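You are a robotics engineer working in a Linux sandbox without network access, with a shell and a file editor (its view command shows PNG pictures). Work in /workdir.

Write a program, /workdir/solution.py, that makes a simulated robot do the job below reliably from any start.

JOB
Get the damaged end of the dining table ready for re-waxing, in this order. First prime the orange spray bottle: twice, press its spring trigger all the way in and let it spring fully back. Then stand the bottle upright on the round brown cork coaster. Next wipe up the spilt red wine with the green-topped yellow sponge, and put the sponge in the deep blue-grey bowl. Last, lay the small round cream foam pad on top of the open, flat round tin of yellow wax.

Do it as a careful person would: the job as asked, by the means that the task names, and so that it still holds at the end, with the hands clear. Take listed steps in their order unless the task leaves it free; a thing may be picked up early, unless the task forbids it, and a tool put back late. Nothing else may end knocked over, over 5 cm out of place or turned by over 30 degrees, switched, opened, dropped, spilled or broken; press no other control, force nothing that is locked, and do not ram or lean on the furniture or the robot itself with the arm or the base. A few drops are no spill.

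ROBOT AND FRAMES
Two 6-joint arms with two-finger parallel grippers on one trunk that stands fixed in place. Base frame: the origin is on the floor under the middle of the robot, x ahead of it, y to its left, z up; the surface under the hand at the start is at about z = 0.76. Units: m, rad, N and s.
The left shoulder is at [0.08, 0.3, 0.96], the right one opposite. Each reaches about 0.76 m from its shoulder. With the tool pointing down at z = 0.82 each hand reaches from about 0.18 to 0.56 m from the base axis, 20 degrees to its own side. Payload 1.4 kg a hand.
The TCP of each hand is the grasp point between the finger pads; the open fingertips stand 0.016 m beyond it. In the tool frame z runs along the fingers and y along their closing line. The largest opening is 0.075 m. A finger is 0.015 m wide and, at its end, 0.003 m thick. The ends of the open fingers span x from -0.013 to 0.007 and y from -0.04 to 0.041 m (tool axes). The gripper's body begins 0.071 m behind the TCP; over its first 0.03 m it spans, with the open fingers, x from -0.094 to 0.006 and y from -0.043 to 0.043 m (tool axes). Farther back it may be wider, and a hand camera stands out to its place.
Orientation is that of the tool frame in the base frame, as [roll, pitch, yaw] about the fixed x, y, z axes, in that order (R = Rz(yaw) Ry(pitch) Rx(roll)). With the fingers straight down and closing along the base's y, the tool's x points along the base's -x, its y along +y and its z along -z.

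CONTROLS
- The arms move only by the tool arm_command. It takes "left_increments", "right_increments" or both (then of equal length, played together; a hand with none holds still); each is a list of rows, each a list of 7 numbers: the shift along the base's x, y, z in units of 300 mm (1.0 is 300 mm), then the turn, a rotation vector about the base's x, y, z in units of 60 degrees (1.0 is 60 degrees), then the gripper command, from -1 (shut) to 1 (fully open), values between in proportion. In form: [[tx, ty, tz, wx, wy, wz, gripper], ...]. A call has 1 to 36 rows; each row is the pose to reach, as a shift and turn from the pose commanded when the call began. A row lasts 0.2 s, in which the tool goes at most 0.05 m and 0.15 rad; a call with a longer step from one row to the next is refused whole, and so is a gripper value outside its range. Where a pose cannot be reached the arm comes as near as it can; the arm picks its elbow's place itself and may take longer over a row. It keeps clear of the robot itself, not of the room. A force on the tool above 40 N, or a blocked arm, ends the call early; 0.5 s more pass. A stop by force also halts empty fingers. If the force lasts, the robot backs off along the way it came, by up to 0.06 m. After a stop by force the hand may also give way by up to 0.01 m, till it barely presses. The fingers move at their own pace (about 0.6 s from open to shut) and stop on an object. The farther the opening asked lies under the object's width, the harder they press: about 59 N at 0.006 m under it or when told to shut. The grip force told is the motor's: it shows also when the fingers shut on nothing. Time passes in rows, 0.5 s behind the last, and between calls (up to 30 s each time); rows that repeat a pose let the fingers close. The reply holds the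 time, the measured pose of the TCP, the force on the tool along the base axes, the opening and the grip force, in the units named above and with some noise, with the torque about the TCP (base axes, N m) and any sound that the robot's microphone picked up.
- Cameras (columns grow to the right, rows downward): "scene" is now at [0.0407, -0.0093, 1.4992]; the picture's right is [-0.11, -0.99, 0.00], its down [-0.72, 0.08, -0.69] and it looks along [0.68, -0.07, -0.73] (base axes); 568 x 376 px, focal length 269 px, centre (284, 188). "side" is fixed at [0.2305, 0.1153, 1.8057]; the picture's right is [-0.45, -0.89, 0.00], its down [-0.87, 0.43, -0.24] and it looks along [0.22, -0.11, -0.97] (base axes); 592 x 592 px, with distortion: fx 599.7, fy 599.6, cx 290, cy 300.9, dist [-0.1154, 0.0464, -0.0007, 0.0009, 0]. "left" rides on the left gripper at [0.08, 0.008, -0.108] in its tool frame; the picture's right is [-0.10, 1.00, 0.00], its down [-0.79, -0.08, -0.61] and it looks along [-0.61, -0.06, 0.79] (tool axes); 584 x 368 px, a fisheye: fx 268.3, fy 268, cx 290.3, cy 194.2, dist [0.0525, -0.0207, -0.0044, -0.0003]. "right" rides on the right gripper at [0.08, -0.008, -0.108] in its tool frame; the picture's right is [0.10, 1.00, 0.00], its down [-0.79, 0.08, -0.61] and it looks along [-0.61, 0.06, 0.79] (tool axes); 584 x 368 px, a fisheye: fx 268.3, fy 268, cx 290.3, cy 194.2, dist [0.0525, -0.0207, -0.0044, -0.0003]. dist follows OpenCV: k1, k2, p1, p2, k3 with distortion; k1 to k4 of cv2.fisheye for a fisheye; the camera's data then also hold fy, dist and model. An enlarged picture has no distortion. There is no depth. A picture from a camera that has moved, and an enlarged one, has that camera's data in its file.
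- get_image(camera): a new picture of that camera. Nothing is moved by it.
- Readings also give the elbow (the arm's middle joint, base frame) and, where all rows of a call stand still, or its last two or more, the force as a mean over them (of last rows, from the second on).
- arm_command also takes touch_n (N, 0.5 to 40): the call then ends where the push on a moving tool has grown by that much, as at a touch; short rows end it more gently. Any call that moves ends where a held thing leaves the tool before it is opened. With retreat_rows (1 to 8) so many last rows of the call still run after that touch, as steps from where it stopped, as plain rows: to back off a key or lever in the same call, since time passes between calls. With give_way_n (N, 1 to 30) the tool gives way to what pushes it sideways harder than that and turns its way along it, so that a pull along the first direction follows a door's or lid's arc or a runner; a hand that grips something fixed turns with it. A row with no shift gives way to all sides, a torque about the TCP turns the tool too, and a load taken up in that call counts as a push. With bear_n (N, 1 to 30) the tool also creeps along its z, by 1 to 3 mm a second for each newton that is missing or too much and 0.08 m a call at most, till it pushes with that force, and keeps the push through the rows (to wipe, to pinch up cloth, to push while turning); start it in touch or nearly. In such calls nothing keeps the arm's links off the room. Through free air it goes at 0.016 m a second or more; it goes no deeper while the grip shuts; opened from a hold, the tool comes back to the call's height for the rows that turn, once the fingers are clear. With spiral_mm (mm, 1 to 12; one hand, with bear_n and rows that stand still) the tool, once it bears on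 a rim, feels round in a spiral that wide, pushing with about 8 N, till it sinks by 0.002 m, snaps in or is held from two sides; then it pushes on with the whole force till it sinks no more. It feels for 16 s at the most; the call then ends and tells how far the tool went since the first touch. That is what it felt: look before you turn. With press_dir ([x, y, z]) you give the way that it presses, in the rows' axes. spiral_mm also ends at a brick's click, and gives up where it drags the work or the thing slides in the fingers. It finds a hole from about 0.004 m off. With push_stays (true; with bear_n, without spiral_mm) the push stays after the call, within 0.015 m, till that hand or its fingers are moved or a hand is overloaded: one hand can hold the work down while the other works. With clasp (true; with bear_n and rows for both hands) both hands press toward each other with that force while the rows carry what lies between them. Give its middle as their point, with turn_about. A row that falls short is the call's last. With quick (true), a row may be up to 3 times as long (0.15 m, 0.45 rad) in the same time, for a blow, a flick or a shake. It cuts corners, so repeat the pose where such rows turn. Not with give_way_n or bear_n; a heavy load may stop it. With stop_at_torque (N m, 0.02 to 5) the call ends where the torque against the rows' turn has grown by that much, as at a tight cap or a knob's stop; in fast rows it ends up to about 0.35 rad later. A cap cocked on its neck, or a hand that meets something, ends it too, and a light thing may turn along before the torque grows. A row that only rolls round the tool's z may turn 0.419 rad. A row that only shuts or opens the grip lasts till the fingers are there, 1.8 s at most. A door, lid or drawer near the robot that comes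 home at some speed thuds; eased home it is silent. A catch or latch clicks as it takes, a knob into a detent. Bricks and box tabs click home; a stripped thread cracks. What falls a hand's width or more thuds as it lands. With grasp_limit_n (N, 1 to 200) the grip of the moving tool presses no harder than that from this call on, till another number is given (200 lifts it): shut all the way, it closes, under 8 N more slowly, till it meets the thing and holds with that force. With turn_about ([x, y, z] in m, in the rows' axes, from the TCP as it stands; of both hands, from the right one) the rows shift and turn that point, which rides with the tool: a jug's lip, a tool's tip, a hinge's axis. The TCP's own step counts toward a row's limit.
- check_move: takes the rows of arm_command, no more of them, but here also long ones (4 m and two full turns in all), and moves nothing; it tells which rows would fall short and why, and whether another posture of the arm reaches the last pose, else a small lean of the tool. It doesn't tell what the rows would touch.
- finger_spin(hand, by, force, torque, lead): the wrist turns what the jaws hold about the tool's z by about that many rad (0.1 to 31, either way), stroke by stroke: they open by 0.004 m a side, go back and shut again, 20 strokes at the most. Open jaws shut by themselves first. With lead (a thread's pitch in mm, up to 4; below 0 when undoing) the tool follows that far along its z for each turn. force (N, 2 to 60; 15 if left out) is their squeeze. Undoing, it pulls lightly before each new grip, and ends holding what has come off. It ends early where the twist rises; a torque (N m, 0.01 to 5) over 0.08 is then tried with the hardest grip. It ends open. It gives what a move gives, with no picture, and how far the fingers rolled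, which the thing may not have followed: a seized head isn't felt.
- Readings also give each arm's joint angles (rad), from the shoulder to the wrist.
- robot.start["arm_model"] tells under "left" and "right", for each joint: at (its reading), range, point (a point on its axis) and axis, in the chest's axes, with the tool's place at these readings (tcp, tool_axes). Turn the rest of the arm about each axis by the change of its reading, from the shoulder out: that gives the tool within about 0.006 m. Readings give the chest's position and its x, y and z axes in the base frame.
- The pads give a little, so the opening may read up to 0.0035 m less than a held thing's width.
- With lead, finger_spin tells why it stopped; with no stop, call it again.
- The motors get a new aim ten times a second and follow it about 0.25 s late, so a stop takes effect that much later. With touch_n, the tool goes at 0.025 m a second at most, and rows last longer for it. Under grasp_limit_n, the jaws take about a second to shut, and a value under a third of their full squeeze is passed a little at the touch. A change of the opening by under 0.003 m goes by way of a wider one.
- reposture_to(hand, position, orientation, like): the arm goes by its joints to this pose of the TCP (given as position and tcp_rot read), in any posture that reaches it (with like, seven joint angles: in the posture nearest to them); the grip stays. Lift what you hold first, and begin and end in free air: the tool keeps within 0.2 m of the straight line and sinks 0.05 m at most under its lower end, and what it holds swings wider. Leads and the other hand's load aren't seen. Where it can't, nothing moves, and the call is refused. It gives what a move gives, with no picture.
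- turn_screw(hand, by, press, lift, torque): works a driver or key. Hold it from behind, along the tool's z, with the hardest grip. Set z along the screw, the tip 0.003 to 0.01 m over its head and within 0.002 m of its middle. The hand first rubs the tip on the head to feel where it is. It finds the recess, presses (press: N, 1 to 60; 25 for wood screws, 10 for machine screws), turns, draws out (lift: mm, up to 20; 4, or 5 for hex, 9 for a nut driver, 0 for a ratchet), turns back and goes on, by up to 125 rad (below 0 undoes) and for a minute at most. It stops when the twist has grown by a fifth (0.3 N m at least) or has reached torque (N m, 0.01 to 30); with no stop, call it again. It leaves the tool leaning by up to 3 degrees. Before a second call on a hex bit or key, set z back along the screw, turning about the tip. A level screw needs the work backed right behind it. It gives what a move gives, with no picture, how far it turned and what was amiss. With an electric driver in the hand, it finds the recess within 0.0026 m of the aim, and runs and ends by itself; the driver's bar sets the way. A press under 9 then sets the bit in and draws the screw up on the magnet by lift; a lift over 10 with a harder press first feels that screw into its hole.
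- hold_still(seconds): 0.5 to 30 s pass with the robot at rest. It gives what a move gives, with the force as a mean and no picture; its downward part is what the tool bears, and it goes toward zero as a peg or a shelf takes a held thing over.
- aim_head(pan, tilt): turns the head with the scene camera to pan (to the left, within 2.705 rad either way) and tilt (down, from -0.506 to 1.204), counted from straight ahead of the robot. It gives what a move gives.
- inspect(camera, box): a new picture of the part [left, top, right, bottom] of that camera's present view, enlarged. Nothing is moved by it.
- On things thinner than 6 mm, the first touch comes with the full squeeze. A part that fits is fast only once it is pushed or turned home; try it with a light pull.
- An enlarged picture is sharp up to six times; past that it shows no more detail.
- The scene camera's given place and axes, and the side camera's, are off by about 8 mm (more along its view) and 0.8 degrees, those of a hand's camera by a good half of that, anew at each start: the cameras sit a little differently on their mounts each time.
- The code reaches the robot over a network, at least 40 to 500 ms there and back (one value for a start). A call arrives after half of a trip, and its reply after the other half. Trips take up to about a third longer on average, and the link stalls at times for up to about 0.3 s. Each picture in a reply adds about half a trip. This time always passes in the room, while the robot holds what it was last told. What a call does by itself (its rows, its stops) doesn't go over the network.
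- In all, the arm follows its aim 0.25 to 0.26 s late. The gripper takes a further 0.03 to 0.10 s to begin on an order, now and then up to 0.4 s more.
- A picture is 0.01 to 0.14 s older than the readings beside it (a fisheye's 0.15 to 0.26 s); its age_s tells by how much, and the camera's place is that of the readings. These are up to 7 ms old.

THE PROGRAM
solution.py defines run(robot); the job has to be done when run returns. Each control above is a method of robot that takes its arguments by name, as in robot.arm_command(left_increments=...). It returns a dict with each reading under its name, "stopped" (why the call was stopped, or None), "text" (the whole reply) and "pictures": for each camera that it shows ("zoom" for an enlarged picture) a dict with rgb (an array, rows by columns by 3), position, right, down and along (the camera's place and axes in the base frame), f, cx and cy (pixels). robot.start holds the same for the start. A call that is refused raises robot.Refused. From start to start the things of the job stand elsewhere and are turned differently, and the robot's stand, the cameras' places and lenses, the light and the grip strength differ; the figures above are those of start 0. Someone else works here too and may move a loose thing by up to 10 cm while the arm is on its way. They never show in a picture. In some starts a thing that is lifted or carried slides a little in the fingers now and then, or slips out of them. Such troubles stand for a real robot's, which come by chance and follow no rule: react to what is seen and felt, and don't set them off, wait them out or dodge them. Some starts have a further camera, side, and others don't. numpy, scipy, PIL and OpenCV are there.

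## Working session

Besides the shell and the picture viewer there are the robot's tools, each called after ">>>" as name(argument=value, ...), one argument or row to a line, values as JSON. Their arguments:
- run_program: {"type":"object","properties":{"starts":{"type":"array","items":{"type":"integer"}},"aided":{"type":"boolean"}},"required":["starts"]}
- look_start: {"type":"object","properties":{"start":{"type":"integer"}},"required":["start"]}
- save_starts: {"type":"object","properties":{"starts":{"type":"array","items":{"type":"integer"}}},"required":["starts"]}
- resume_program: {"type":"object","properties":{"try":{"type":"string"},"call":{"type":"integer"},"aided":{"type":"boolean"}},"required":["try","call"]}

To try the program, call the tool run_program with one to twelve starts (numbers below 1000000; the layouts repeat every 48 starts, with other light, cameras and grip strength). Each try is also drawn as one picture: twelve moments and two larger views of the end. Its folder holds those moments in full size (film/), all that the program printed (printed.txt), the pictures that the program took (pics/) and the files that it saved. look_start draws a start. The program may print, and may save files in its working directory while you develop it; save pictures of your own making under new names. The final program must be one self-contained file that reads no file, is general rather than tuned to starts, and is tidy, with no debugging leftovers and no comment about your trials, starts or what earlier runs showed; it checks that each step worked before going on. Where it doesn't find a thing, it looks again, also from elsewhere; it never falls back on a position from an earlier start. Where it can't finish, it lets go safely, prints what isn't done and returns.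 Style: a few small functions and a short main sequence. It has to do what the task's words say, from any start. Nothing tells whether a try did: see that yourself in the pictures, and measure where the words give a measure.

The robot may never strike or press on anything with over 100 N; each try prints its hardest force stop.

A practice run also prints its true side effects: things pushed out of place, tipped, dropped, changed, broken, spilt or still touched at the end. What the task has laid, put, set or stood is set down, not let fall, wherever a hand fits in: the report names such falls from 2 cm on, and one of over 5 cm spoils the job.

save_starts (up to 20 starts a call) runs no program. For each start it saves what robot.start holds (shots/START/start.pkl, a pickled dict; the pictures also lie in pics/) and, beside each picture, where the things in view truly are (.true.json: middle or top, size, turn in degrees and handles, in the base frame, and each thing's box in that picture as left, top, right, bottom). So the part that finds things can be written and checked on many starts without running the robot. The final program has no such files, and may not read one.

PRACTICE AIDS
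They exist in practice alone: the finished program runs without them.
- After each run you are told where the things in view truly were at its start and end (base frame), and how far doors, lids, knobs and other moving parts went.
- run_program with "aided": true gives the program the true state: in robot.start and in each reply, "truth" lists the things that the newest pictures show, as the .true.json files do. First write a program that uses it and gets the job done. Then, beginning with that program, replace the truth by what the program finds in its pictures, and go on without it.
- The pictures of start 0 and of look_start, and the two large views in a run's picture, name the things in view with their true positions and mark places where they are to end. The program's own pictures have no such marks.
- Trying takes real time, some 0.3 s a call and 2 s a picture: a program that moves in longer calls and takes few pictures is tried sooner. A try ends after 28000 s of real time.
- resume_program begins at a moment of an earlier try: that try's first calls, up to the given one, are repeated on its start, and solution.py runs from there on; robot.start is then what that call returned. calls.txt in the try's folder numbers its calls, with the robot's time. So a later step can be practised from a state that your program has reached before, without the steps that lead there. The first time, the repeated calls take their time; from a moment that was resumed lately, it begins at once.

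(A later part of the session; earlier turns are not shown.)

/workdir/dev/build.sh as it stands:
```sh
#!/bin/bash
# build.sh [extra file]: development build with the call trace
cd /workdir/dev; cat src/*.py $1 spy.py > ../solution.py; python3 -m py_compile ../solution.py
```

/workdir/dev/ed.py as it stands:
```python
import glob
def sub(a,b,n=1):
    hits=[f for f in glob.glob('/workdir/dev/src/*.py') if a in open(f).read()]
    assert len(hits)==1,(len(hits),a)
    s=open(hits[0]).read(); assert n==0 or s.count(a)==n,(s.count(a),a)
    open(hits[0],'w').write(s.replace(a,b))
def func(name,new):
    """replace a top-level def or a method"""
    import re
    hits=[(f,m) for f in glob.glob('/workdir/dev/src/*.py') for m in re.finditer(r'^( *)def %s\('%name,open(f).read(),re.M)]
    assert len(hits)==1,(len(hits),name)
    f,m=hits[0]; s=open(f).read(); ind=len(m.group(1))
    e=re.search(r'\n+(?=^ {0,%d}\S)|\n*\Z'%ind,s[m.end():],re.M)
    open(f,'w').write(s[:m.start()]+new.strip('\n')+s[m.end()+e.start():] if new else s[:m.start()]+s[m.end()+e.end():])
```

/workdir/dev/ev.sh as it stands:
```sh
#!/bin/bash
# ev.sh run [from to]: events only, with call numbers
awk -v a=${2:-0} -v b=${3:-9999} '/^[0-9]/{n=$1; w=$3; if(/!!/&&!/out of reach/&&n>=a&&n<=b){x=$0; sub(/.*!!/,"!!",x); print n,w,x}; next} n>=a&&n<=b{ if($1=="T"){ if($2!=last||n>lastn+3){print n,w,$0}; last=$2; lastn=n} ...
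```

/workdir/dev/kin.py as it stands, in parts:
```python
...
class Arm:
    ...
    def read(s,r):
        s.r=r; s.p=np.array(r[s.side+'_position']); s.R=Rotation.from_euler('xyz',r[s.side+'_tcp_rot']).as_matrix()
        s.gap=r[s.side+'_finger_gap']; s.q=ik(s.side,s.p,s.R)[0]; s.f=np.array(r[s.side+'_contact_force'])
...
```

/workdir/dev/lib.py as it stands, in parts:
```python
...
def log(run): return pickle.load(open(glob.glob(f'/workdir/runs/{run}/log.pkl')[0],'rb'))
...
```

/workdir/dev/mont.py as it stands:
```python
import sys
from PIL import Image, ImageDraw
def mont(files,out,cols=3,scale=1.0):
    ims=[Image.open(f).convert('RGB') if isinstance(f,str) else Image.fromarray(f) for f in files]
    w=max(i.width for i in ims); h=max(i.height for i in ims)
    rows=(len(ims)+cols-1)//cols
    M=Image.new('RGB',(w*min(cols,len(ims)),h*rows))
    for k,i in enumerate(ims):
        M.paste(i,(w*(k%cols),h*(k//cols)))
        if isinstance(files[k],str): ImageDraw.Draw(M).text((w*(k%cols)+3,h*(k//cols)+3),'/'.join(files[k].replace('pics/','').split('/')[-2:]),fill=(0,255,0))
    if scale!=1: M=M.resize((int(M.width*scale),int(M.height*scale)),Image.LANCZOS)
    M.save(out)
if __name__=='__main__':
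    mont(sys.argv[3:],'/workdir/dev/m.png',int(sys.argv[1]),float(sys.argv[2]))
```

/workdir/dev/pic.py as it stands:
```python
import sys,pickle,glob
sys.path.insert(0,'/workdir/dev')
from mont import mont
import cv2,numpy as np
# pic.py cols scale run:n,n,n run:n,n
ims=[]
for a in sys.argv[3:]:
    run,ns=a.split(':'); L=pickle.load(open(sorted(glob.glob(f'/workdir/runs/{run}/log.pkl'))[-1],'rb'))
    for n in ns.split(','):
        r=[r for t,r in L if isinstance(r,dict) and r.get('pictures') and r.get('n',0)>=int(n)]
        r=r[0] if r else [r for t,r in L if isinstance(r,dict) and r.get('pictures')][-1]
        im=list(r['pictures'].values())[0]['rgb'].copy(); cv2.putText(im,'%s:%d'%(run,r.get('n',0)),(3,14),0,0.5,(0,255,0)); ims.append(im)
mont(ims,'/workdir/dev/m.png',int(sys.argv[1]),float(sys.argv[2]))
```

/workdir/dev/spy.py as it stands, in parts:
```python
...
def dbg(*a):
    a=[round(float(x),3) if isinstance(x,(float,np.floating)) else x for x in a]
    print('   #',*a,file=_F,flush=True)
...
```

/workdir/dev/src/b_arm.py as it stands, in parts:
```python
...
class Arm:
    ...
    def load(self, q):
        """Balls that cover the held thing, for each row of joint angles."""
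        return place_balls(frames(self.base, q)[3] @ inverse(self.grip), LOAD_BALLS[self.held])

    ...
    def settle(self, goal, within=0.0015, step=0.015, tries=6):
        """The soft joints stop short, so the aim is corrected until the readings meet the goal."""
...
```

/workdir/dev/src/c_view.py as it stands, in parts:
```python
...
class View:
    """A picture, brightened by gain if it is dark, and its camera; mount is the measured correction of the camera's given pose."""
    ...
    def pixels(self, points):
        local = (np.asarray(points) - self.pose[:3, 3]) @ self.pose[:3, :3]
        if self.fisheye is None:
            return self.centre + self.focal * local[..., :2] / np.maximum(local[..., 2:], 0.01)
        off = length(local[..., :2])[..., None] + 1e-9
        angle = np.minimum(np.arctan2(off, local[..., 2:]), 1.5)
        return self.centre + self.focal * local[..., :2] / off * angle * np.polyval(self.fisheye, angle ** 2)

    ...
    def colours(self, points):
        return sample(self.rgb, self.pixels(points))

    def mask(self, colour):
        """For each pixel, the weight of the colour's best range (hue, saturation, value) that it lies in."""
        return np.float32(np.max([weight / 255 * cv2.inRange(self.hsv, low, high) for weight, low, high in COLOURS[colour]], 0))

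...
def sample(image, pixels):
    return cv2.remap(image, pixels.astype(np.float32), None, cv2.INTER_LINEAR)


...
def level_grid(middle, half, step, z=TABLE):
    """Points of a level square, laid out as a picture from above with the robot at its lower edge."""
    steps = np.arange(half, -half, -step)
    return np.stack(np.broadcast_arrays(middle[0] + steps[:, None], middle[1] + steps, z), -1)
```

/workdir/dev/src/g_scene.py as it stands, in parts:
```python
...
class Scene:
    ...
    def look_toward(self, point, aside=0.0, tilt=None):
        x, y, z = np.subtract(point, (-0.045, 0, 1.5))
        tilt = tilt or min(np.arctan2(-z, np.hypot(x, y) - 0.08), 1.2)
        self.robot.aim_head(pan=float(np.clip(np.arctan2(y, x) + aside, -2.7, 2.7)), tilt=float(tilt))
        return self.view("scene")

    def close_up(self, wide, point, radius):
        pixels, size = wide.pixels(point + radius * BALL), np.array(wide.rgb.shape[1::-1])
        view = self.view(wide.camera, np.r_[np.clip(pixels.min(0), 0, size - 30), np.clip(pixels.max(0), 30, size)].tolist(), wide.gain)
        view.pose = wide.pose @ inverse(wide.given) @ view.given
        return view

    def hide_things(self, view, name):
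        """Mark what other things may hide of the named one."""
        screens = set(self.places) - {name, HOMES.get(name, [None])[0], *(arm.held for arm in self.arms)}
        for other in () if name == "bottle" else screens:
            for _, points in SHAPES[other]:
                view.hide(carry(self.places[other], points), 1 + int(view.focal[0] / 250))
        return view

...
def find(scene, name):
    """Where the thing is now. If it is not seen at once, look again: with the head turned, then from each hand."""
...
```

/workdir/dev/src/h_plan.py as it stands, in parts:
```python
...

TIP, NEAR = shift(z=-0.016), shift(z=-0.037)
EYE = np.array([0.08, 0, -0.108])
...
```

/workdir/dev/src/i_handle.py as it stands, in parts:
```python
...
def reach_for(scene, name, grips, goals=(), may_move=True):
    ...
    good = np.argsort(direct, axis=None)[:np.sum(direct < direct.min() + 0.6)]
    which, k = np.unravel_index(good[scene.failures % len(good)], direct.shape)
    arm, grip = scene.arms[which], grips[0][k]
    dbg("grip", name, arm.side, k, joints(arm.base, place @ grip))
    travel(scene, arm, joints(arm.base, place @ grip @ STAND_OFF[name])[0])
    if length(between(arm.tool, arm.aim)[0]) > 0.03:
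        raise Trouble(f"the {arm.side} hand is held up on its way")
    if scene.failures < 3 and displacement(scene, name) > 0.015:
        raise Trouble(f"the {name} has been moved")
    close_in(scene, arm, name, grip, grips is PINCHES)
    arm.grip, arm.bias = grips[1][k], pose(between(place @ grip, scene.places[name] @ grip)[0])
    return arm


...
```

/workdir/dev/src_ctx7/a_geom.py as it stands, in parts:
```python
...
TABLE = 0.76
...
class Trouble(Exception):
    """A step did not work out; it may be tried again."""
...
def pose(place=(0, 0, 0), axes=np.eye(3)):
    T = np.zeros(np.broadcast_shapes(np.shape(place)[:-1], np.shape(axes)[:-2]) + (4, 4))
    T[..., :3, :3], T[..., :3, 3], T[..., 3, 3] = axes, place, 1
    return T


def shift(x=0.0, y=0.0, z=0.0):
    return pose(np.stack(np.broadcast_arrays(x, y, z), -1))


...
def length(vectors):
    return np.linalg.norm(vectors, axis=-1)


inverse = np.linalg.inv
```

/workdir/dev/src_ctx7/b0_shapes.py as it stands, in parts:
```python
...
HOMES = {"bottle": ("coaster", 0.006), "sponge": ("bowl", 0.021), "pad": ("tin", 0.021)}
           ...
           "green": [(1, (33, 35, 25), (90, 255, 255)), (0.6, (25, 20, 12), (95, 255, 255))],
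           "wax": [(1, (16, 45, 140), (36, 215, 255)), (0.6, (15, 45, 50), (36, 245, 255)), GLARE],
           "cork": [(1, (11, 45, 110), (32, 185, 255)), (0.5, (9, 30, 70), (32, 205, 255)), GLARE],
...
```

```bash
cd /workdir/dev && cat > bowl1.py <<'E'
from lib import *
import os
out=[]
for d in sorted(glob.glob('../runs/0[23]*_start*')+glob.glob('../runs/019_start*')):
    if not os.path.exists(d+'/trace.txt') or not os.path.exists(d+'/log.pkl'): continue
    T=open(d+'/trace.txt').read().split('\n')
    hits=[]; scrubbed=False; down=False
    for a,b in zip(T,T[1:]):
        if '# scrub' in a: scrubbed=True
        if scrubbed and 'withdraw' in a: down=True
        m=re.match(r' +# search bowl \[([^\]]*)\] \[([^\]]*)\] (\S+) (\S+)',b)
        if m and float(m.group(3))>0.55 and a.split()[0].isdigit(): hits.append((int(a.split()[0]),np.float32(m.group(2).split()),down))
    if not hits: continue
    L=log(os.path.basename(d)); M=[r for t,r in L if t=='mounts']
    if not M: continue
    want={h[0]:h for h in (hits[0],hits[-1])}
    for t,r in L:
        if t=='get_image': wide=r['pictures'].get('scene')
        if t=='inspect' and wide and r.get('n') in want:
            w=View(wide,M[0][0]); v=View(r['pictures']['zoom'],gain=w.gain); v.pose=w.pose@inverse(w.given)@v.given
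            h=want[r['n']]
            if h is hits[0] or h[2]:
                out.append((os.path.basename(d),h[2],v.colours(level_grid(h[1],0.06,0.002,TABLE+0.06))))
pickle.dump(out,open('bowl1.pkl','wb'))
for k in (0,1):
    print(k,sum(o[1]==k for o in out))
mont([o[2] for o in out if not o[1]]+[o[2] for o in out if o[1]],'m.png',20,1.0)
E
time python3 bowl1.py
```

```text
0 93
1 82
real	0m9.706s
user	0m5.639s
sys	0m3.302s
```

View /workdir/dev/m.png

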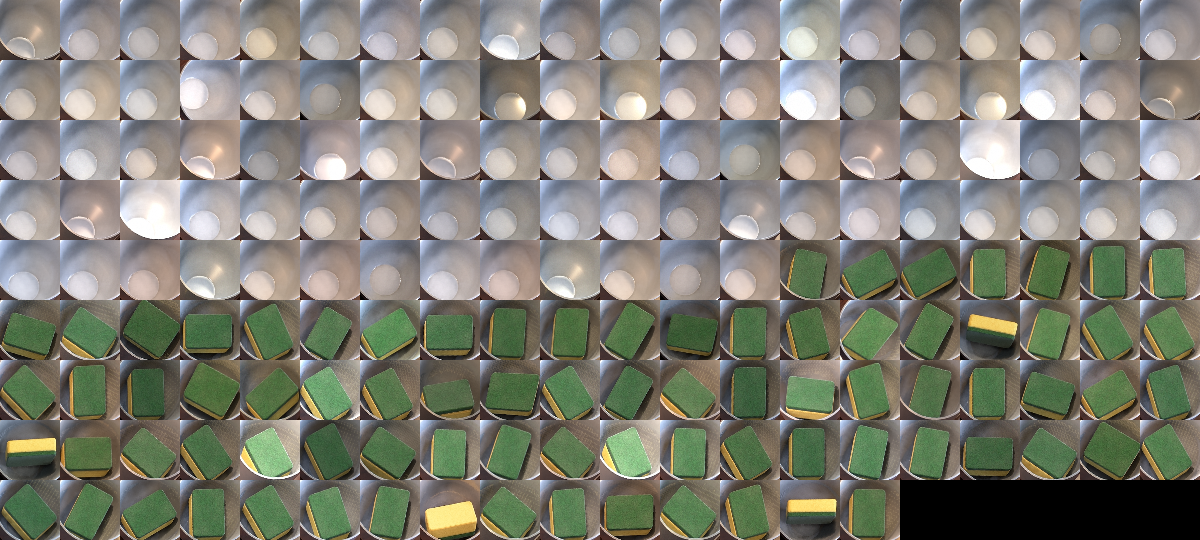

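```bash
cd /workdir/dev && cat > bowl2.py <<'E'
import pickle,cv2,numpy as np
out=pickle.load(open('bowl1.pkl','rb'))
for ranges in ([((17,110,60),(35,255,255)),((35,60,25),(85,255,255))],[((16,100,60),(35,255,255)),((35,50,25),(85,255,255))],[((16,125,60),(35,255,255)),((35,50,25),(80,255,255))]):
    S=[[],[]]
    for n,k,im in out:
        hsv=cv2.cvtColor(im[10:50,10:50],cv2.COLOR_RGB2HSV)
        S[k].append(np.max([cv2.inRange(hsv,a,b) for a,b in ranges],0).mean()/255)
    print(np.sort(S[0])[-5:].round(3),np.sort(S[1])[:6].round(3))
E
python3 bowl2.py
```

```text
[0. 0. 0. 0. 0.] [0.426 0.432 0.442 0.53  0.689 0.741]
[0. 0. 0. 0. 0.] [0.441 0.474 0.48  0.629 0.696 0.749]
[0. 0. 0. 0. 0.] [0.116 0.404 0.423 0.451 0.696 0.749]
```

```bash
cd /workdir/dev && python3 - <<'E'
from ed import *
func('at_home','''
def in_bowl(scene):
    """Whether the sponge's colours show inside the bowl, however it lies there."""
    bowl = find(scene, "bowl")[:3, 3]
    view = scene.hide_things(scene.close_up(scene.look_toward(bowl), bowl, 0.13), "sponge")
    dbg("in bowl", sample(view.mask("sponge") * view.open, view.pixels(level_grid(bowl, 0.04, 0.002, TABLE + 0.06))).mean())
    return sample(view.mask("sponge") * view.open, view.pixels(level_grid(bowl, 0.04, 0.002, TABLE + 0.06))).mean() > 0.15


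def at_home(scene, name, within):
    if name == "sponge" and in_bowl(scene):
        return True
    off = length((find(scene, name) - find(scene, HOMES[name][0]))[:2, 3])
    dbg("at home", name, off)
    return off < within + 0.004 * max(scene.failures - 1, 0)
''')
sub('''           "wax": [(1, (16, 45, 140)''','''           "sponge": [(1, (17, 110, 60), (35, 255, 255)), (1, (35, 60, 25), (85, 255, 255))],
           "wax": [(1, (16, 45, 140)''')
sub('''        raise Trouble(f"the {name} has been moved")
    arm.settle(goal, 0.002, 0.008)''','''        raise Trouble(f"the {name} has been moved")
    if name != "bottle":
        arm.settle(goal @ BRINK, 0.0015, 0.008, 2)
    arm.settle(goal, 0.002, 0.008)''')
sub('TIP, NEAR = shift(z=-0.016), shift(z=-0.037)','TIP, BRINK, NEAR = shift(z=-0.016), shift(z=-0.028), shift(z=-0.037)')
E
for n in 268 272 273; do echo "== $n"; t=$(grep -n "TROUBLE" ../runs/036_start$n/trace.txt | head -1 | cut -d: -f1); c=$(head -$t ../runs/036_start$n/trace.txt | grep '^[0-9]' | tail -1 | awk '{print $1}'); ./ev.sh 036_start$n $((c-25)) $((c+22)); done
```

```text
== 268
107 set_down>settle>line T bot [.628, .304, .879] -30.0 2
119 # at home bottle .005
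122 # spill [.475 .112 .76] 3615 .672
125 # direct [3.853 3.02]
125 # relay 2.461 [.5 .014 .76]
125 # grip sponge right 38 [[.482 .899 1.328 .662 -.463 -1.046]]
130 # moved sponge [.004 .001 -.002]
132 # track sponge [.003 .007 .006] [1. -1. -.] .317 1.0
132 # TROUBLE the sponge is no longer where it was seen
139 # direct [3.853 3.223]
139 # relay 2.468 [.501 .015 .76]
139 # grip sponge right 30 [[.565 .856 1.386 .604 -.234 -1.04]]
144 # moved sponge [.003 . -.]
146 # track sponge [-.001 .011 .009] [-. -2. -2.] .649 1.0
149 # track sponge [-.001 . -.001] [1. -2. .] .698 1.0
152 wipe_spill>pick_up>jaws T spo [.484, -.026, .776] .793
== 272
100 # track bottle [.002 .004 .] [2. 3. -.] .663 .718
102 put_home>pick_up>jaws T bot [.349, -.039, .873] 109.0 1
106 # bring 1.869 [[-.059 .323 1.528 1.032 .656 1.161]] [.005 .005 -.011]
111 # moved coaster [. -.001 .]
125 # at home bottle .019
125 # TROUBLE the bottle did not come to rest in the middle of the coaster
131 # at home bottle .019
134 # direct [7.401 9.75]
134 # relay 7.673 [.535 .109 .76]
134 # grip bottle left 32 [[.051 .335 1.568 .991 .846 1.246]]
139 # moved bottle [. . -.]
141 # track bottle [.003 -.007 -.002] [. 3. 1.] .883 .662
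146 # track bottle [.001 .003 -.002] [-. 3. -.] .697 .658
== 273
188 # at home pad .134
191 # direct [inf .653]
191 # grip pad right 19 [[.326 1.221 .87 .268 .082 .083]]
195 # moved pad [.002 -. -.001]
198 # track pad [-.003 .011 .023] [2. -1. -.] .673 .873
201 # track pad [.004 .002 -.001] [1. -3. -.] .736 1.0
208 put_home>pick_up>jaws T pad [.686, -.098, .772] .784
211 # bring .278 [[.52 1.238 .755 .364 .034 .034]] [.001 .013 .022]
212 hover_home>bring>travel !! stopped in row 1 (right hand): the held thing left the tool; the commanded pose is now the measured
212 # TROUBLE the pad is not held well
223 # at home pad .108
226 # direct [inf 1.168]
226 # grip pad right 52 [[.298 1.239 .872 .204 -.247 -.221]]
231 # moved pad [.002 . -.001]
234 # track pad [-.003 .005 .021] [2. -6. -.] .801 1.0
```

```bash
cd /workdir/dev && python3 pic.py 3 0.75 036_start268:132,146 036_start272:114,123 036_start273:201,209; sed -n '/^201 /,/^214 /p' ../runs/036_start273/trace.txt | cut -c1-190; sed -n '/^111 /,/^121 /p' ../runs/036_start272/trace.txt | cut -c1-190
```

```text
201  close_in>track>view get_image camera=right
   # track pad [ 0.004  0.002 -0.001] [ 1. -3. -0.] 0.736 1.0
202 370.4 close_in>settle>line R n8 d[ 29.1   6.4 -28.5] p[ 0.68  -0.087  0.803] F[-10.4  -3.6   1.1] gap 0.0750/0.1 
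203 371.3 close_in>settle>line R n1 d[-0.7 -1.5 -1.8] p[ 0.68  -0.087  0.802] F[3.3 0.8 0.8] gap 0.0750/0.0 
204 372.4 close_in>settle>line R n1 d[-1.1 -1.1 -1.1] p[ 0.678 -0.089  0.796] F[12.6  4.4  0.3] gap 0.0749/0.1 
205 373.4 close_in>settle>line R n1 d[0.6 0.  3.6] p[ 0.677 -0.089  0.796] F[-1.3 -0.7 -0.3] gap 0.0750/0.1 
206 374.4 close_in>settle>line R n1 d[0.9 0.  3.3] p[ 0.676 -0.089  0.797] F[-6.3 -2.1 -0.7] gap 0.0750/0.1 
207 375.5 close_in>settle>line R n1 d[1.5 0.5 2.6] p[ 0.681 -0.088  0.81 ] F[-8.8 -2.6  0.6] gap 0.0750/0.0 
208 378.9 put_home>pick_up>jaws R n2 d[ 0. -0. -0.] p[ 0.684 -0.087  0.81 ] F[8.2 3.2 2.1] gap 0.0369/3.1 grasp_limit_n=5
      T pad [0.686, -0.098, 0.772] 0.784
209 380.1 put_home>pick_up>jaws R n2 d[0. 0. 0.] p[ 0.684 -0.087  0.81 ] F[7.5 2.7 1.3] gap 0.0369/2.8 grasp_limit_n=5
210  put_home>pick_up>peek get_image camera=right
211 382.5 put_home>pick_up>line R n5 d[ 4.6  2.7 27.3] p[ 0.683 -0.086  0.823] F[ 6.7  2.9 -1.5] gap 0.0205/2.7 
      T pad [0.686, -0.098, 0.776] 0.79
   # bring 0.278 [[0.52  1.238 0.755 0.364 0.034 0.034]] [0.001 0.013 0.022]
   # travel 50 2.1 -0.01 0.025
212 384.2 hover_home>bring>travel R n14 d[-52.1 109.5  -3.6] p[ 0.684 -0.086  0.832] F[ 0.6 -0.3 -0.2] gap 0.0006/0.1  !! stopped in row 1 (right hand): the held thing left the tool; the com
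      T pad [0.685, -0.072, 0.772] 0.784
   # TROUBLE the pad is not held well
213 385.8 let_go>withdraw>jaws R n2 d[0. 0. 0.] p[ 0.682 -0.086  0.827] F[-5.4 -1.4 -0.3] gap 0.0750/0.1 grasp_limit_n=200
214 388.1 let_go>withdraw>line R n7 d[-5.6 -1.6 49.4] p[ 0.677 -0.088  0.871] F[-3.3 -1.4 -1.6] gap 0.0750/0.0 
111  examine>close_up>view inspect camera=scene box=[252.7  150.73 310.32 211.06]
   # search coaster [0.453 0.207 0.765] [0.453 0.206 0.759] 0.91 0.577 True
   # moved coaster [ 0.    -0.001  0.   ]
112 188.2 hover_home>settle>line L n1 d[ 9.4  6.  -9.6] p[0.457 0.213 0.998] F[-6.9 -1.7 -7.5] gap 0.0238/58.5 
      T bot [0.459, 0.213, 0.908] 106.0 4
113 189.6 set_down>settle>line L n4 d[  1.   -0.8 -23.9] p[0.46  0.212 0.975] F[ 0.2  0.8 -3.7] gap 0.0238/58.8 
      T bot [0.463, 0.211, 0.885] 106.0 4
114  put_home>set_down>peek get_image camera=left
115 192.3 achieve>put_home>set_down L n9 d[-10.9   4.9 -28.5] p[0.457 0.211 0.968] F[3.8 0.5 5.5] gap 0.0238/58.7 
      T bot [0.46, 0.211, 0.879] 106.0 3
116 193.5 set_down>withdraw>jaws L n2 d[ 0. -0.  0.] p[0.458 0.212 0.965] F[ 1.  -0.1  1. ] gap 0.0747/0.1 grasp_limit_n=200
      T bot [0.465, 0.216, 0.878] 106.0 0
117 195.8 set_down>withdraw>line L n8 d[ 0.2 -0.  58.3] p[0.458 0.212 1.021] F[-8.1 -1.1 -5.4] gap 0.0747/0.0 
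   # travel 16 3.334 -0.015 0.03
118 203.9 withdraw>park>travel L n36 d[-143.5   87.   379.8] p[0.316 0.297 1.4  ] F[ 0.6 -3.5  1.1] gap 0.0747/0.0 
119 205.1 withdraw>park>travel L n3 d[-3.7  1.2  2.9] p[0.312 0.3   1.403] F[0.5 1.4 1.6] gap 0.0747/0.1 
120 206.2 find><genexpr>>look_toward aim_head pan=0.39 tilt=1.01
121  <genexpr>>look_toward>view get_image camera=scene
```

View /workdir/dev/m.png

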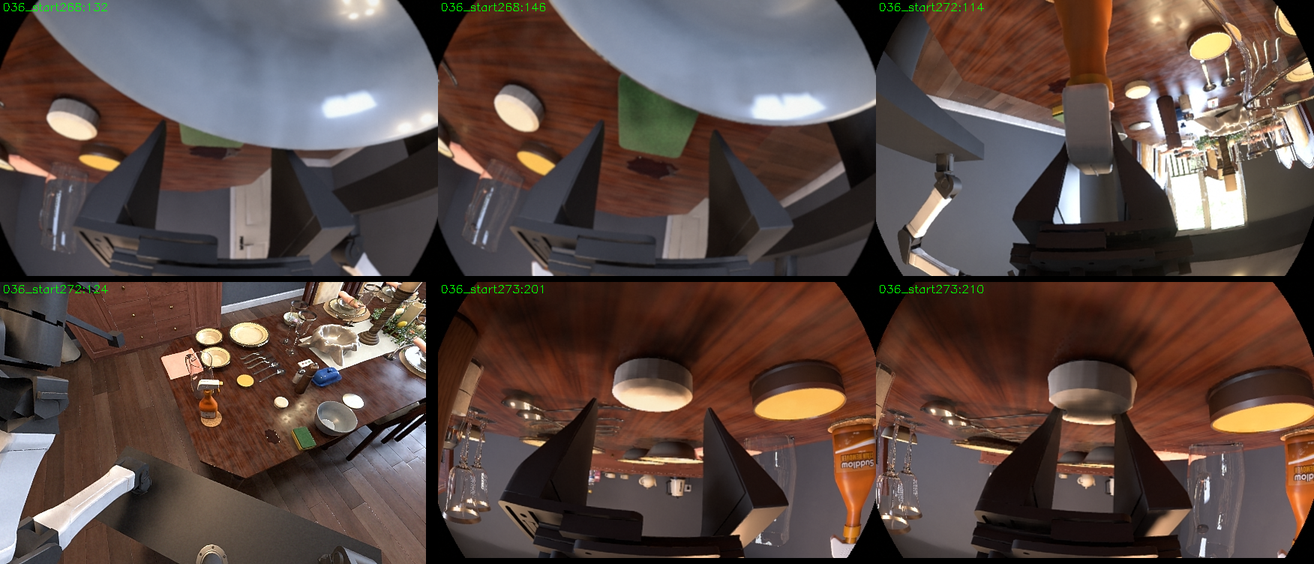

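```bash
cd /workdir/dev && python3 - <<'E'
from ed import *
sub('''        arm.settle(goal @ BRINK, 0.0015, 0.008, 2)
    arm.settle(goal, 0.002, 0.008)''','''        arm.settle(goal @ BRINK, 0.0015, 0.008, 2)
    arm.settle(goal, 0.002 if name == "bottle" else 0.004, 0.008)''')
E
./build.sh
```

```text
(no output)
```

>>> run_program(
  starts=[274,322,289,280,281,282,283,284,285,286],
  aided=true,
)

```text
start 274: the program ran to its end; ended at 417 s after 243 calls; force stops 0; side effects: none; picture: runs/037_start274/film.png
truly, at the start (base frame, m): small spray bottle middle [0.557, 0.276, 0.872], turned -127.0 degrees; coaster top [0.729, 0.093, 0.766], turned -59.0 degrees; sponge middle [0.359, 0.024, 0.776]; slop bowl middle [0.274, -0.141, 0.803], turned -52.0 degrees; round foam wax pad middle [0.478, -0.14, 0.772]; furniture wax tin middle [0.573, -0.013, 0.771], turned 13.0 degrees; butter dish lid middle [0.293, -0.364, 0.796], turned -135.0 degrees; butter dish middle [0.293, -0.364, 0.768], turned -135.0 degrees; pepper mill middle [0.407, -0.223, 0.85], turned 135.0 degrees; salt shaker middle [0.435, -0.279, 0.804], turned 135.0 degrees; remote off button middle [0.418, -0.43, 0.77], slid to -0.0 (shut 0.0, open 0.002); wax tin lid middle [0.148, -0.247, 0.764], turned 135.0 degrees; remote dim button middle [0.402, -0.446, 0.77], slid to -0.0 (shut 0.0, open 0.002); candle remote middle [0.403, -0.445, 0.764], turned 135.0 degrees; remote on button middle [0.386, -0.462, 0.77], slid to -0.0 (shut 0.0, open 0.002); soup spoon middle [0.566, -0.269, 0.769], turned -133.0 degrees
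truly, at the end (base frame, m): small spray bottle trigger middle [0.735, 0.063, 0.946], turned to -0.0 degrees (shut 0.0, open 20.0); small spray bottle middle [0.72, 0.089, 0.878], turned 121.0 degrees; coaster top [0.729, 0.093, 0.766], turned -59.0 degrees; sponge middle [0.276, -0.146, 0.797]; slop bowl middle [0.274, -0.141, 0.803], turned -52.0 degrees; round foam wax pad middle [0.577, -0.013, 0.792]; furniture wax tin middle [0.573, -0.013, 0.771], turned 13.0 degrees
truly, parts that move: remote off button slides from 0 (shut) to 2 (open) mm: -0 at the start, -0 to -0 on the way, -0 at the end; remote dim button slides from 0 (shut) to 2 (open) mm: -0 at the start, -0 to -0 on the way, -0 at the end; remote on button slides from 0 (shut) to 2 (open) mm: -0 at the start, -0 to -0 on the way, -0 at the end; small spray bottle trigger turns from 0 (shut) to 20 (open) degrees: -0 at the start, -0 to 20 on the way, -0 at the end
The job is done.

start 322: the program ran to its end; ended at 399 s after 238 calls; force stops 0; side effects: none; picture: runs/037_start322/film.png
truly, at the start (base frame, m): small spray bottle trigger middle [0.575, 0.3, 0.94], turned to -0.0 degrees (shut 0.0, open 20.0); small spray bottle middle [0.557, 0.276, 0.872], turned -127.0 degrees; coaster top [0.729, 0.093, 0.766], turned -59.0 degrees; sponge middle [0.359, 0.024, 0.776]; slop bowl middle [0.274, -0.141, 0.803], turned -52.0 degrees; round foam wax pad middle [0.478, -0.14, 0.772]; furniture wax tin middle [0.573, -0.013, 0.771], turned 13.0 degrees; butter dish lid middle [0.293, -0.364, 0.796], turned -135.0 degrees; butter dish middle [0.293, -0.364, 0.768], turned -135.0 degrees; pepper mill middle [0.407, -0.223, 0.85], turned 135.0 degrees; salt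 shaker middle [0.435, -0.279, 0.804], turned 135.0 degrees; remote off button middle [0.418, -0.43, 0.77], slid to -0.0 (shut 0.0, open 0.002); wax tin lid middle [0.148, -0.247, 0.764], turned 135.0 degrees; remote dim button middle [0.402, -0.446, 0.77], slid to -0.0 (shut 0.0, open 0.002); candle remote middle [0.403, -0.445, 0.764], turned 135.0 degrees; remote on button middle [0.386, -0.462, 0.77], slid to -0.0 (shut 0.0, open 0.002)
truly, at the end (base frame, m): small spray bottle trigger middle [0.732, 0.057, 0.946], turned to -0.0 degrees (shut 0.0, open 20.0); small spray bottle middle [0.717, 0.084, 0.878], turned 120.0 degrees; coaster top [0.729, 0.093, 0.766], turned -59.0 degrees; sponge middle [0.276, -0.145, 0.797]; slop bowl middle [0.274, -0.141, 0.803], turned -52.0 degrees; round foam wax pad middle [0.577, -0.015, 0.792]; furniture wax tin middle [0.573, -0.013, 0.771], turned 13.0 degrees
truly, parts that move: small spray bottle trigger turns from 0 (shut) to 20 (open) degrees: -0 at the start, -0 to 20 on the way, -0 at the end; remote off button slides from 0 (shut) to 2 (open) mm: -0 at the start, -0 to -0 on the way, -0 at the end; remote dim button slides from 0 (shut) to 2 (open) mm: -0 at the start, -0 to -0 on the way, -0 at the end; remote on button slides from 0 (shut) to 2 (open) mm: -0 at the start, -0 to -0 on the way, -0 at the end
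The job is done.

start 289: the program ran to its end; ended at 468 s after 287 calls; force stops 1, the hardest at 40 N; side effects: none; picture: runs/037_start289/film.png
truly, at the start (base frame, m): small spray bottle middle [0.394, -0.018, 0.872], turned -30.0 degrees; coaster top [0.586, 0.108, 0.766], turned -110.0 degrees; sponge middle [0.623, -0.035, 0.776]; slop bowl middle [0.655, -0.277, 0.803], turned -37.0 degrees; round foam wax pad middle [0.688, 0.028, 0.772]; furniture wax tin middle [0.752, 0.141, 0.771], turned -143.0 degrees; water jug middle [0.672, 0.332, 0.865], turned 65.0 degrees; coaster middle [0.586, 0.108, 0.763], turned -110.0 degrees
truly, at the end (base frame, m): small spray bottle trigger middle [0.55, 0.122, 0.946], turned to -0.0 degrees (shut 0.0, open 20.0); small spray bottle middle [0.58, 0.118, 0.878], turned -7.0 degrees; coaster top [0.587, 0.109, 0.766], turned -109.0 degrees; sponge middle [0.659, -0.277, 0.797]; slop bowl middle [0.654, -0.278, 0.803], turned -37.0 degrees; round foam wax pad middle [0.754, 0.139, 0.792]; furniture wax tin middle [0.752, 0.141, 0.771], turned -143.0 degrees
truly, parts that move: small spray bottle trigger turns from 0 (shut) to 20 (open) degrees: -0 at the start, -0 to 20 on the way, -0 at the end
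The job is done.

start 280: the program ran to its end; ended at 579 s after 315 calls; force stops 0; side effects: none; picture: runs/037_start280/film.png
truly, at the start (base frame, m): small spray bottle trigger middle [0.363, -0.207, 0.94], turned to -0.0 degrees (shut 0.0, open 20.0); small spray bottle middle [0.347, -0.181, 0.872], turned 120.0 degrees; coaster top [0.519, -0.314, 0.766], turned 157.0 degrees; sponge middle [0.291, -0.44, 0.776]; slop bowl middle [0.075, -0.519, 0.803], turned 128.0 degrees; round foam wax pad middle [0.4, -0.527, 0.772]; furniture wax tin middle [0.44, -0.419, 0.771], turned 144.0 degrees; coaster middle [0.519, -0.314, 0.763], turned 157.0 degrees; water jug middle [0.721, -0.424, 0.865], turned -25.0 degrees; pepper mill middle [0.23, -0.612, 0.85], turned 135.0 degrees; soup spoon middle [0.389, -0.658, 0.769], turned -133.0 degrees; salt shaker middle [0.258, -0.668, 0.804], turned 135.0 degrees; soup spoon middle [0.431, -0.7, 0.769], turned -135.0 degrees
truly, at the end (base frame, m): small spray bottle middle [0.522, -0.321, 0.878], turned 179.0 degrees; coaster top [0.519, -0.314, 0.766], turned 157.0 degrees; sponge middle [0.075, -0.517, 0.796]; slop bowl middle [0.075, -0.519, 0.803], turned 128.0 degrees; round foam wax pad middle [0.437, -0.417, 0.792]; furniture wax tin middle [0.44, -0.419, 0.771], turned 144.0 degrees
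truly, parts that move: small spray bottle trigger turns from 0 (shut) to 20 (open) degrees: -0 at the start, -0 to 20 on the way, -0 at the end; remote off button slides from 0 (shut) to 2 (open) mm: -0 at the start, -0 to -0 on the way, -0 at the end; remote dim button slides from 0 (shut) to 2 (open) mm: -0 at the start, -0 to -0 on the way, -0 at the end; remote on button slides from 0 (shut) to 2 (open) mm: -0 at the start, -0 to -0 on the way, -0 at the end
The job is done.

start 281: the program ran to its end; ended at 648 s after 299 calls; force stops 0; side effects: none; picture: runs/037_start281/film.png
truly, at the start (base frame, m): small spray bottle trigger middle [0.171, 0.509, 0.94], turned to -0.0 degrees (shut 0.0, open 20.0); small spray bottle middle [0.2, 0.502, 0.872], turned -14.0 degrees; coaster top [0.327, 0.421, 0.766], turned 135.0 degrees; sponge middle [0.325, 0.161, 0.776]; slop bowl middle [0.499, 0.046, 0.803], turned 129.0 degrees; round foam wax pad middle [0.502, 0.29, 0.772]; furniture wax tin middle [0.497, 0.514, 0.771], turned 108.0 degrees; coaster middle [0.327, 0.421, 0.763], turned 135.0 degrees; pepper mill middle [0.576, 0.194, 0.85], turned -135.0 degrees; salt shaker middle [0.633, 0.223, 0.804], turned -135.0 degrees; soup spoon middle [0.622, 0.354, 0.769], turned -43.0 degrees; soup spoon middle [0.665, 0.396, 0.769], turned -45.0 degrees; wax tin lid middle [0.601, -0.064, 0.764], turned -135.0 degrees; dinner fork middle [0.708, 0.433, 0.767], turned -44.0 degrees; water jug middle [0.389, 0.686, 0.865], turned 65.0 degrees; dinner fork middle [0.737, 0.461, 0.767], turned -47.0 degrees
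truly, at the end (base frame, m): small spray bottle trigger middle [0.292, 0.448, 0.946], turned to -0.0 degrees (shut 0.0, open 20.0); small spray bottle middle [0.318, 0.431, 0.878], turned -33.0 degrees; coaster top [0.328, 0.421, 0.766], turned 135.0 degrees; sponge middle [0.496, 0.043, 0.796]; slop bowl middle [0.498, 0.044, 0.803], turned 126.0 degrees; round foam wax pad middle [0.499, 0.516, 0.792]; furniture wax tin middle [0.497, 0.514, 0.771], turned 108.0 degrees
truly, parts that move: small spray bottle trigger turns from 0 (shut) to 20 (open) degrees: -0 at the start, -0 to 20 on the way, -0 at the end; remote off button slides from 0 (shut) to 2 (open) mm: -0 at the start, -0 to -0 on the way, -0 at the end; remote dim button slides from 0 (shut) to 2 (open) mm: -0 at the start, -0 to -0 on the way, -0 at the end
Trying to wipe up the wine: the sponge has been moved
Trying to wipe up the wine: the sponge has been moved
The job is done.

start 282: the program ran to its end; ended at 469 s after 298 calls; force stops 0; side effects: none; picture: runs/037_start282/film.png
truly, at the start (base frame, m): small spray bottle trigger middle [0.437, 0.256, 0.94], turned to -0.0 degrees (shut 0.0, open 20.0); small spray bottle middle [0.406, 0.258, 0.872], turned 176.0 degrees; coaster top [0.602, 0.239, 0.766], turned -53.0 degrees; sponge middle [0.374, -0.081, 0.776]; slop bowl middle [0.418, -0.253, 0.803], turned 163.0 degrees; round foam wax pad middle [0.606, -0.098, 0.772]; furniture wax tin middle [0.681, 0.086, 0.771], turned -16.0 degrees; wax tin lid middle [0.43, -0.42, 0.764], turned 180.0 degrees; coaster middle [0.602, 0.239, 0.763], turned -53.0 degrees; pepper mill middle [0.595, -0.22, 0.85], turned -180.0 degrees; butter dish lid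 middle [0.615, -0.4, 0.796], turned -90.0 degrees; butter dish middle [0.615, -0.4, 0.768], turned -90.0 degrees; salt shaker middle [0.655, -0.24, 0.804], turned -180.0 degrees; water jug middle [0.81, 0.26, 0.865], turned 20.0 degrees; remote off button middle [0.75, -0.358, 0.77], slid to -0.0 (shut 0.0, open 0.002); remote dim button middle [0.75, -0.381, 0.77], slid to -0.0 (shut 0.0, open 0.002)
truly, at the end (base frame, m): small spray bottle trigger middle [0.643, 0.241, 0.946], turned to -0.0 degrees (shut 0.0, open 20.0); small spray bottle middle [0.614, 0.25, 0.878], turned 163.0 degrees; coaster top [0.602, 0.239, 0.766], turned -53.0 degrees; sponge middle [0.417, -0.254, 0.796]; slop bowl middle [0.418, -0.253, 0.803], turned 163.0 degrees; round foam wax pad middle [0.673, 0.089, 0.792]; furniture wax tin middle [0.681, 0.086, 0.771], turned -16.0 degrees
truly, parts that move: small spray bottle trigger turns from 0 (shut) to 20 (open) degrees: -0 at the start, -0 to 20 on the way, -0 at the end; remote off button slides from 0 (shut) to 2 (open) mm: -0 at the start, -0 to -0 on the way, -0 at the end; remote dim button slides from 0 (shut) to 2 (open) mm: -0 at the start, -0 to -0 on the way, -0 at the end
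Trying to stand the bottle on the coaster: the bottle is not held well
Trying to stand the bottle on the coaster: the bottle is not held well
The job is done.

start 283: the program ran to its end; ended at 439 s after 268 calls; force stops 0; side effects: none; picture: runs/037_start283/film.png
truly, at the start (base frame, m): small spray bottle trigger middle [0.331, 0.185, 0.94], turned to -0.0 degrees (shut 0.0, open 20.0); small spray bottle middle [0.329, 0.216, 0.872], turned 94.0 degrees; coaster top [0.622, 0.222, 0.766], turned -47.0 degrees; sponge middle [0.445, -0.085, 0.776]; slop bowl middle [0.39, -0.263, 0.803], turned -94.0 degrees; round foam wax pad middle [0.619, -0.036, 0.772]; furniture wax tin middle [0.73, 0.082, 0.771], turned -174.0 degrees; wax tin lid middle [0.43, -0.42, 0.764], turned 180.0 degrees; pepper mill middle [0.595, -0.22, 0.85], turned -180.0 degrees; butter dish lid middle [0.615, -0.4, 0.796], turned -90.0 degrees; coaster middle [0.622, 0.222, 0.763], turned -47.0 degrees; butter dish middle [0.615, -0.4, 0.768], turned -90.0 degrees; salt shaker middle [0.655, -0.24, 0.804], turned -180.0 degrees; remote off button middle [0.75, -0.358, 0.77], slid to -0.0 (shut 0.0, open 0.002); remote dim button middle [0.75, -0.381, 0.77], slid to -0.0 (shut 0.0, open 0.002); candle remote middle [0.75, -0.38, 0.764], turned -180.0 degrees
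truly, at the end (base frame, m): small spray bottle trigger middle [0.577, 0.215, 0.946], turned to -0.0 degrees (shut 0.0, open 20.0); small spray bottle middle [0.607, 0.216, 0.878], turned 2.0 degrees; coaster top [0.622, 0.222, 0.766], turned -46.0 degrees; sponge middle [0.391, -0.264, 0.796]; slop bowl middle [0.39, -0.263, 0.803], turned -94.0 degrees; round foam wax pad middle [0.733, 0.083, 0.792]; furniture wax tin middle [0.73, 0.082, 0.771], turned -174.0 degrees
truly, parts that move: small spray bottle trigger turns from 0 (shut) to 20 (open) degrees: -0 at the start, -0 to 20 on the way, -0 at the end; remote off button slides from 0 (shut) to 2 (open) mm: -0 at the start, -0 to -0 on the way, -0 at the end; remote dim button slides from 0 (shut) to 2 (open) mm: -0 at the start, -0 to -0 on the way, -0 at the end; remote on button slides from 0 (shut) to 2 (open) mm: -0 at the start, -0 to -0 on the way, -0 at the end
The job is done.

start 284: the program ran to its end; ended at 514 s after 322 calls; force stops 0; side effects: none; picture: runs/037_start284/film.png
truly, at the start (base frame, m): small spray bottle trigger middle [0.36, 0.204, 0.94], turned to -0.0 degrees (shut 0.0, open 20.0); small spray bottle middle [0.372, 0.232, 0.872], turned 67.0 degrees; coaster top [0.596, 0.197, 0.766], turned 87.0 degrees; sponge middle [0.479, -0.062, 0.776]; slop bowl middle [0.382, -0.232, 0.803], turned -179.0 degrees; round foam wax pad middle [0.626, -0.12, 0.772]; furniture wax tin middle [0.748, 0.075, 0.771], turned 33.0 degrees; wax tin lid middle [0.43, -0.42, 0.764], turned 180.0 degrees; coaster middle [0.596, 0.197, 0.763], turned 87.0 degrees; pepper mill middle [0.595, -0.22, 0.85], turned -180.0 degrees; butter dish lid middle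 [0.615, -0.4, 0.796], turned -90.0 degrees; butter dish middle [0.615, -0.4, 0.768], turned -90.0 degrees; salt shaker middle [0.655, -0.24, 0.804], turned -180.0 degrees; water jug middle [0.81, 0.26, 0.865], turned 20.0 degrees; remote off button middle [0.75, -0.358, 0.77], slid to -0.0 (shut 0.0, open 0.002); remote dim button middle [0.75, -0.381, 0.77], slid to -0.0 (shut 0.0, open 0.002)
truly, at the end (base frame, m): small spray bottle trigger middle [0.558, 0.186, 0.946], turned to -0.0 degrees (shut 0.0, open 20.0); small spray bottle middle [0.588, 0.194, 0.878], turned 13.0 degrees; coaster top [0.597, 0.198, 0.766], turned 87.0 degrees; sponge middle [0.388, -0.229, 0.797]; slop bowl middle [0.382, -0.232, 0.803], turned -179.0 degrees; round foam wax pad middle [0.748, 0.077, 0.792]; furniture wax tin middle [0.746, 0.075, 0.771], turned 30.0 degrees
truly, parts that move: small spray bottle trigger turns from 0 (shut) to 20 (open) degrees: -0 at the start, -0 to 20 on the way, -0 at the end; remote off button slides from 0 (shut) to 2 (open) mm: -0 at the start, -0 to -0 on the way, -0 at the end; remote dim button slides from 0 (shut) to 2 (open) mm: -0 at the start, -0 to -0 on the way, -0 at the end
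Trying to prime the bottle: out of reach, approached as far as the arm can: row 1 (row 1: the arm can't take that pose from this posture; short by 0.005 m and 0.017 rad)
Trying to wipe up the wine: the sponge cannot be brought to its place with this grip
The job is done.

start 285: the program ran to its end; ended at 477 s after 263 calls; force stops 0; side effects: none; picture: runs/037_start285/film.png
truly, at the start (base frame, m): small spray bottle trigger middle [0.375, 0.128, 0.94], turned to -0.0 degrees (shut 0.0, open 20.0); small spray bottle middle [0.384, 0.157, 0.872], turned 73.0 degrees; coaster top [0.602, 0.218, 0.766], turned 6.0 degrees; sponge middle [0.556, -0.099, 0.776]; slop bowl middle [0.447, -0.277, 0.803], turned 75.0 degrees; round foam wax pad middle [0.712, -0.193, 0.772]; furniture wax tin middle [0.612, 0.079, 0.771], turned 29.0 degrees; wax tin lid middle [0.48, -0.47, 0.764], turned 180.0 degrees; coaster middle [0.602, 0.218, 0.763], turned 6.0 degrees; pepper mill middle [0.645, -0.27, 0.85], turned -180.0 degrees; salt shaker middle [0.705, -0.29, 0.804], turned -180.0 degrees; butter dish lid middle [0.665, -0.45, 0.796], turned -90.0 degrees; butter dish middle [0.665, -0.45, 0.768], turned -90.0 degrees; soup spoon middle [0.79, -0.19, 0.769], turned -88.0 degrees; remote off button middle [0.8, -0.408, 0.77], slid to -0.0 (shut 0.0, open 0.002); candle remote middle [0.8, -0.43, 0.764], turned -180.0 degrees
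truly, at the end (base frame, m): small spray bottle trigger middle [0.566, 0.22, 0.946], turned to -0.0 degrees (shut 0.0, open 20.0); small spray bottle middle [0.596, 0.22, 0.878], turned -1.0 degrees; coaster top [0.602, 0.218, 0.766], turned 6.0 degrees; sponge middle [0.446, -0.277, 0.796]; slop bowl middle [0.447, -0.277, 0.803], turned 76.0 degrees; round foam wax pad middle [0.613, 0.084, 0.792]; furniture wax tin middle [0.612, 0.079, 0.771], turned 29.0 degrees
truly, parts that move: small spray bottle trigger turns from 0 (shut) to 20 (open) degrees: -0 at the start, -0 to 20 on the way, -0 at the end; remote off button slides from 0 (shut) to 2 (open) mm: -0 at the start, -0 to -0 on the way, -0 at the end; remote dim button slides from 0 (shut) to 2 (open) mm: -0 at the start, -0 to -0 on the way, -0 at the end
The job is done.

start 286: the program ran to its end; ended at 355 s after 238 calls; force stops 0; side effects: none; picture: runs/037_start286/film.png
truly, at the start (base frame, m): small spray bottle trigger middle [0.414, 0.234, 0.94], turned to -0.0 degrees (shut 0.0, open 20.0); small spray bottle middle [0.435, 0.212, 0.872], turned -46.0 degrees; coaster top [0.557, 0.22, 0.766], turned -176.0 degrees; sponge middle [0.398, -0.11, 0.776]; slop bowl middle [0.322, -0.281, 0.803], turned -92.0 degrees; round foam wax pad middle [0.547, -0.143, 0.772]; furniture wax tin middle [0.552, 0.047, 0.771], turned 23.0 degrees; pepper mill middle [0.545, -0.27, 0.85], turned -180.0 degrees; wax tin lid middle [0.38, -0.47, 0.764], turned 180.0 degrees; salt shaker middle [0.605, -0.29, 0.804], turned -180.0 degrees; butter dish lid middle [0.565, -0.45, 0.796], turned -90.0 degrees; butter dish middle [0.565, -0.45, 0.768], turned -90.0 degrees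; coaster middle [0.557, 0.22, 0.763], turned -176.0 degrees; soup spoon middle [0.69, -0.19, 0.769], turned -88.0 degrees; candle remote middle [0.7, -0.43, 0.764], turned -180.0 degrees; soup spoon middle [0.75, -0.19, 0.769], turned -90.0 degrees
truly, at the end (base frame, m): small spray bottle trigger middle [0.522, 0.248, 0.946], turned to -0.0 degrees (shut 0.0, open 20.0); small spray bottle middle [0.544, 0.227, 0.878], turned -44.0 degrees; sponge middle [0.323, -0.28, 0.796]; slop bowl middle [0.322, -0.281, 0.803], turned -92.0 degrees; round foam wax pad middle [0.553, 0.047, 0.792]; furniture wax tin middle [0.552, 0.047, 0.771], turned 23.0 degrees
truly, parts that move: small spray bottle trigger turns from 0 (shut) to 20 (open) degrees: -0 at the start, -0 to 20 on the way, -0 at the end; remote off button slides from 0 (shut) to 2 (open) mm: -0 at the start, -0 to -0 on the way, -0 at the end; remote dim button slides from 0 (shut) to 2 (open) mm: -0 at the start, -0 to -0 on the way, -0 at the end
The job is done.
```

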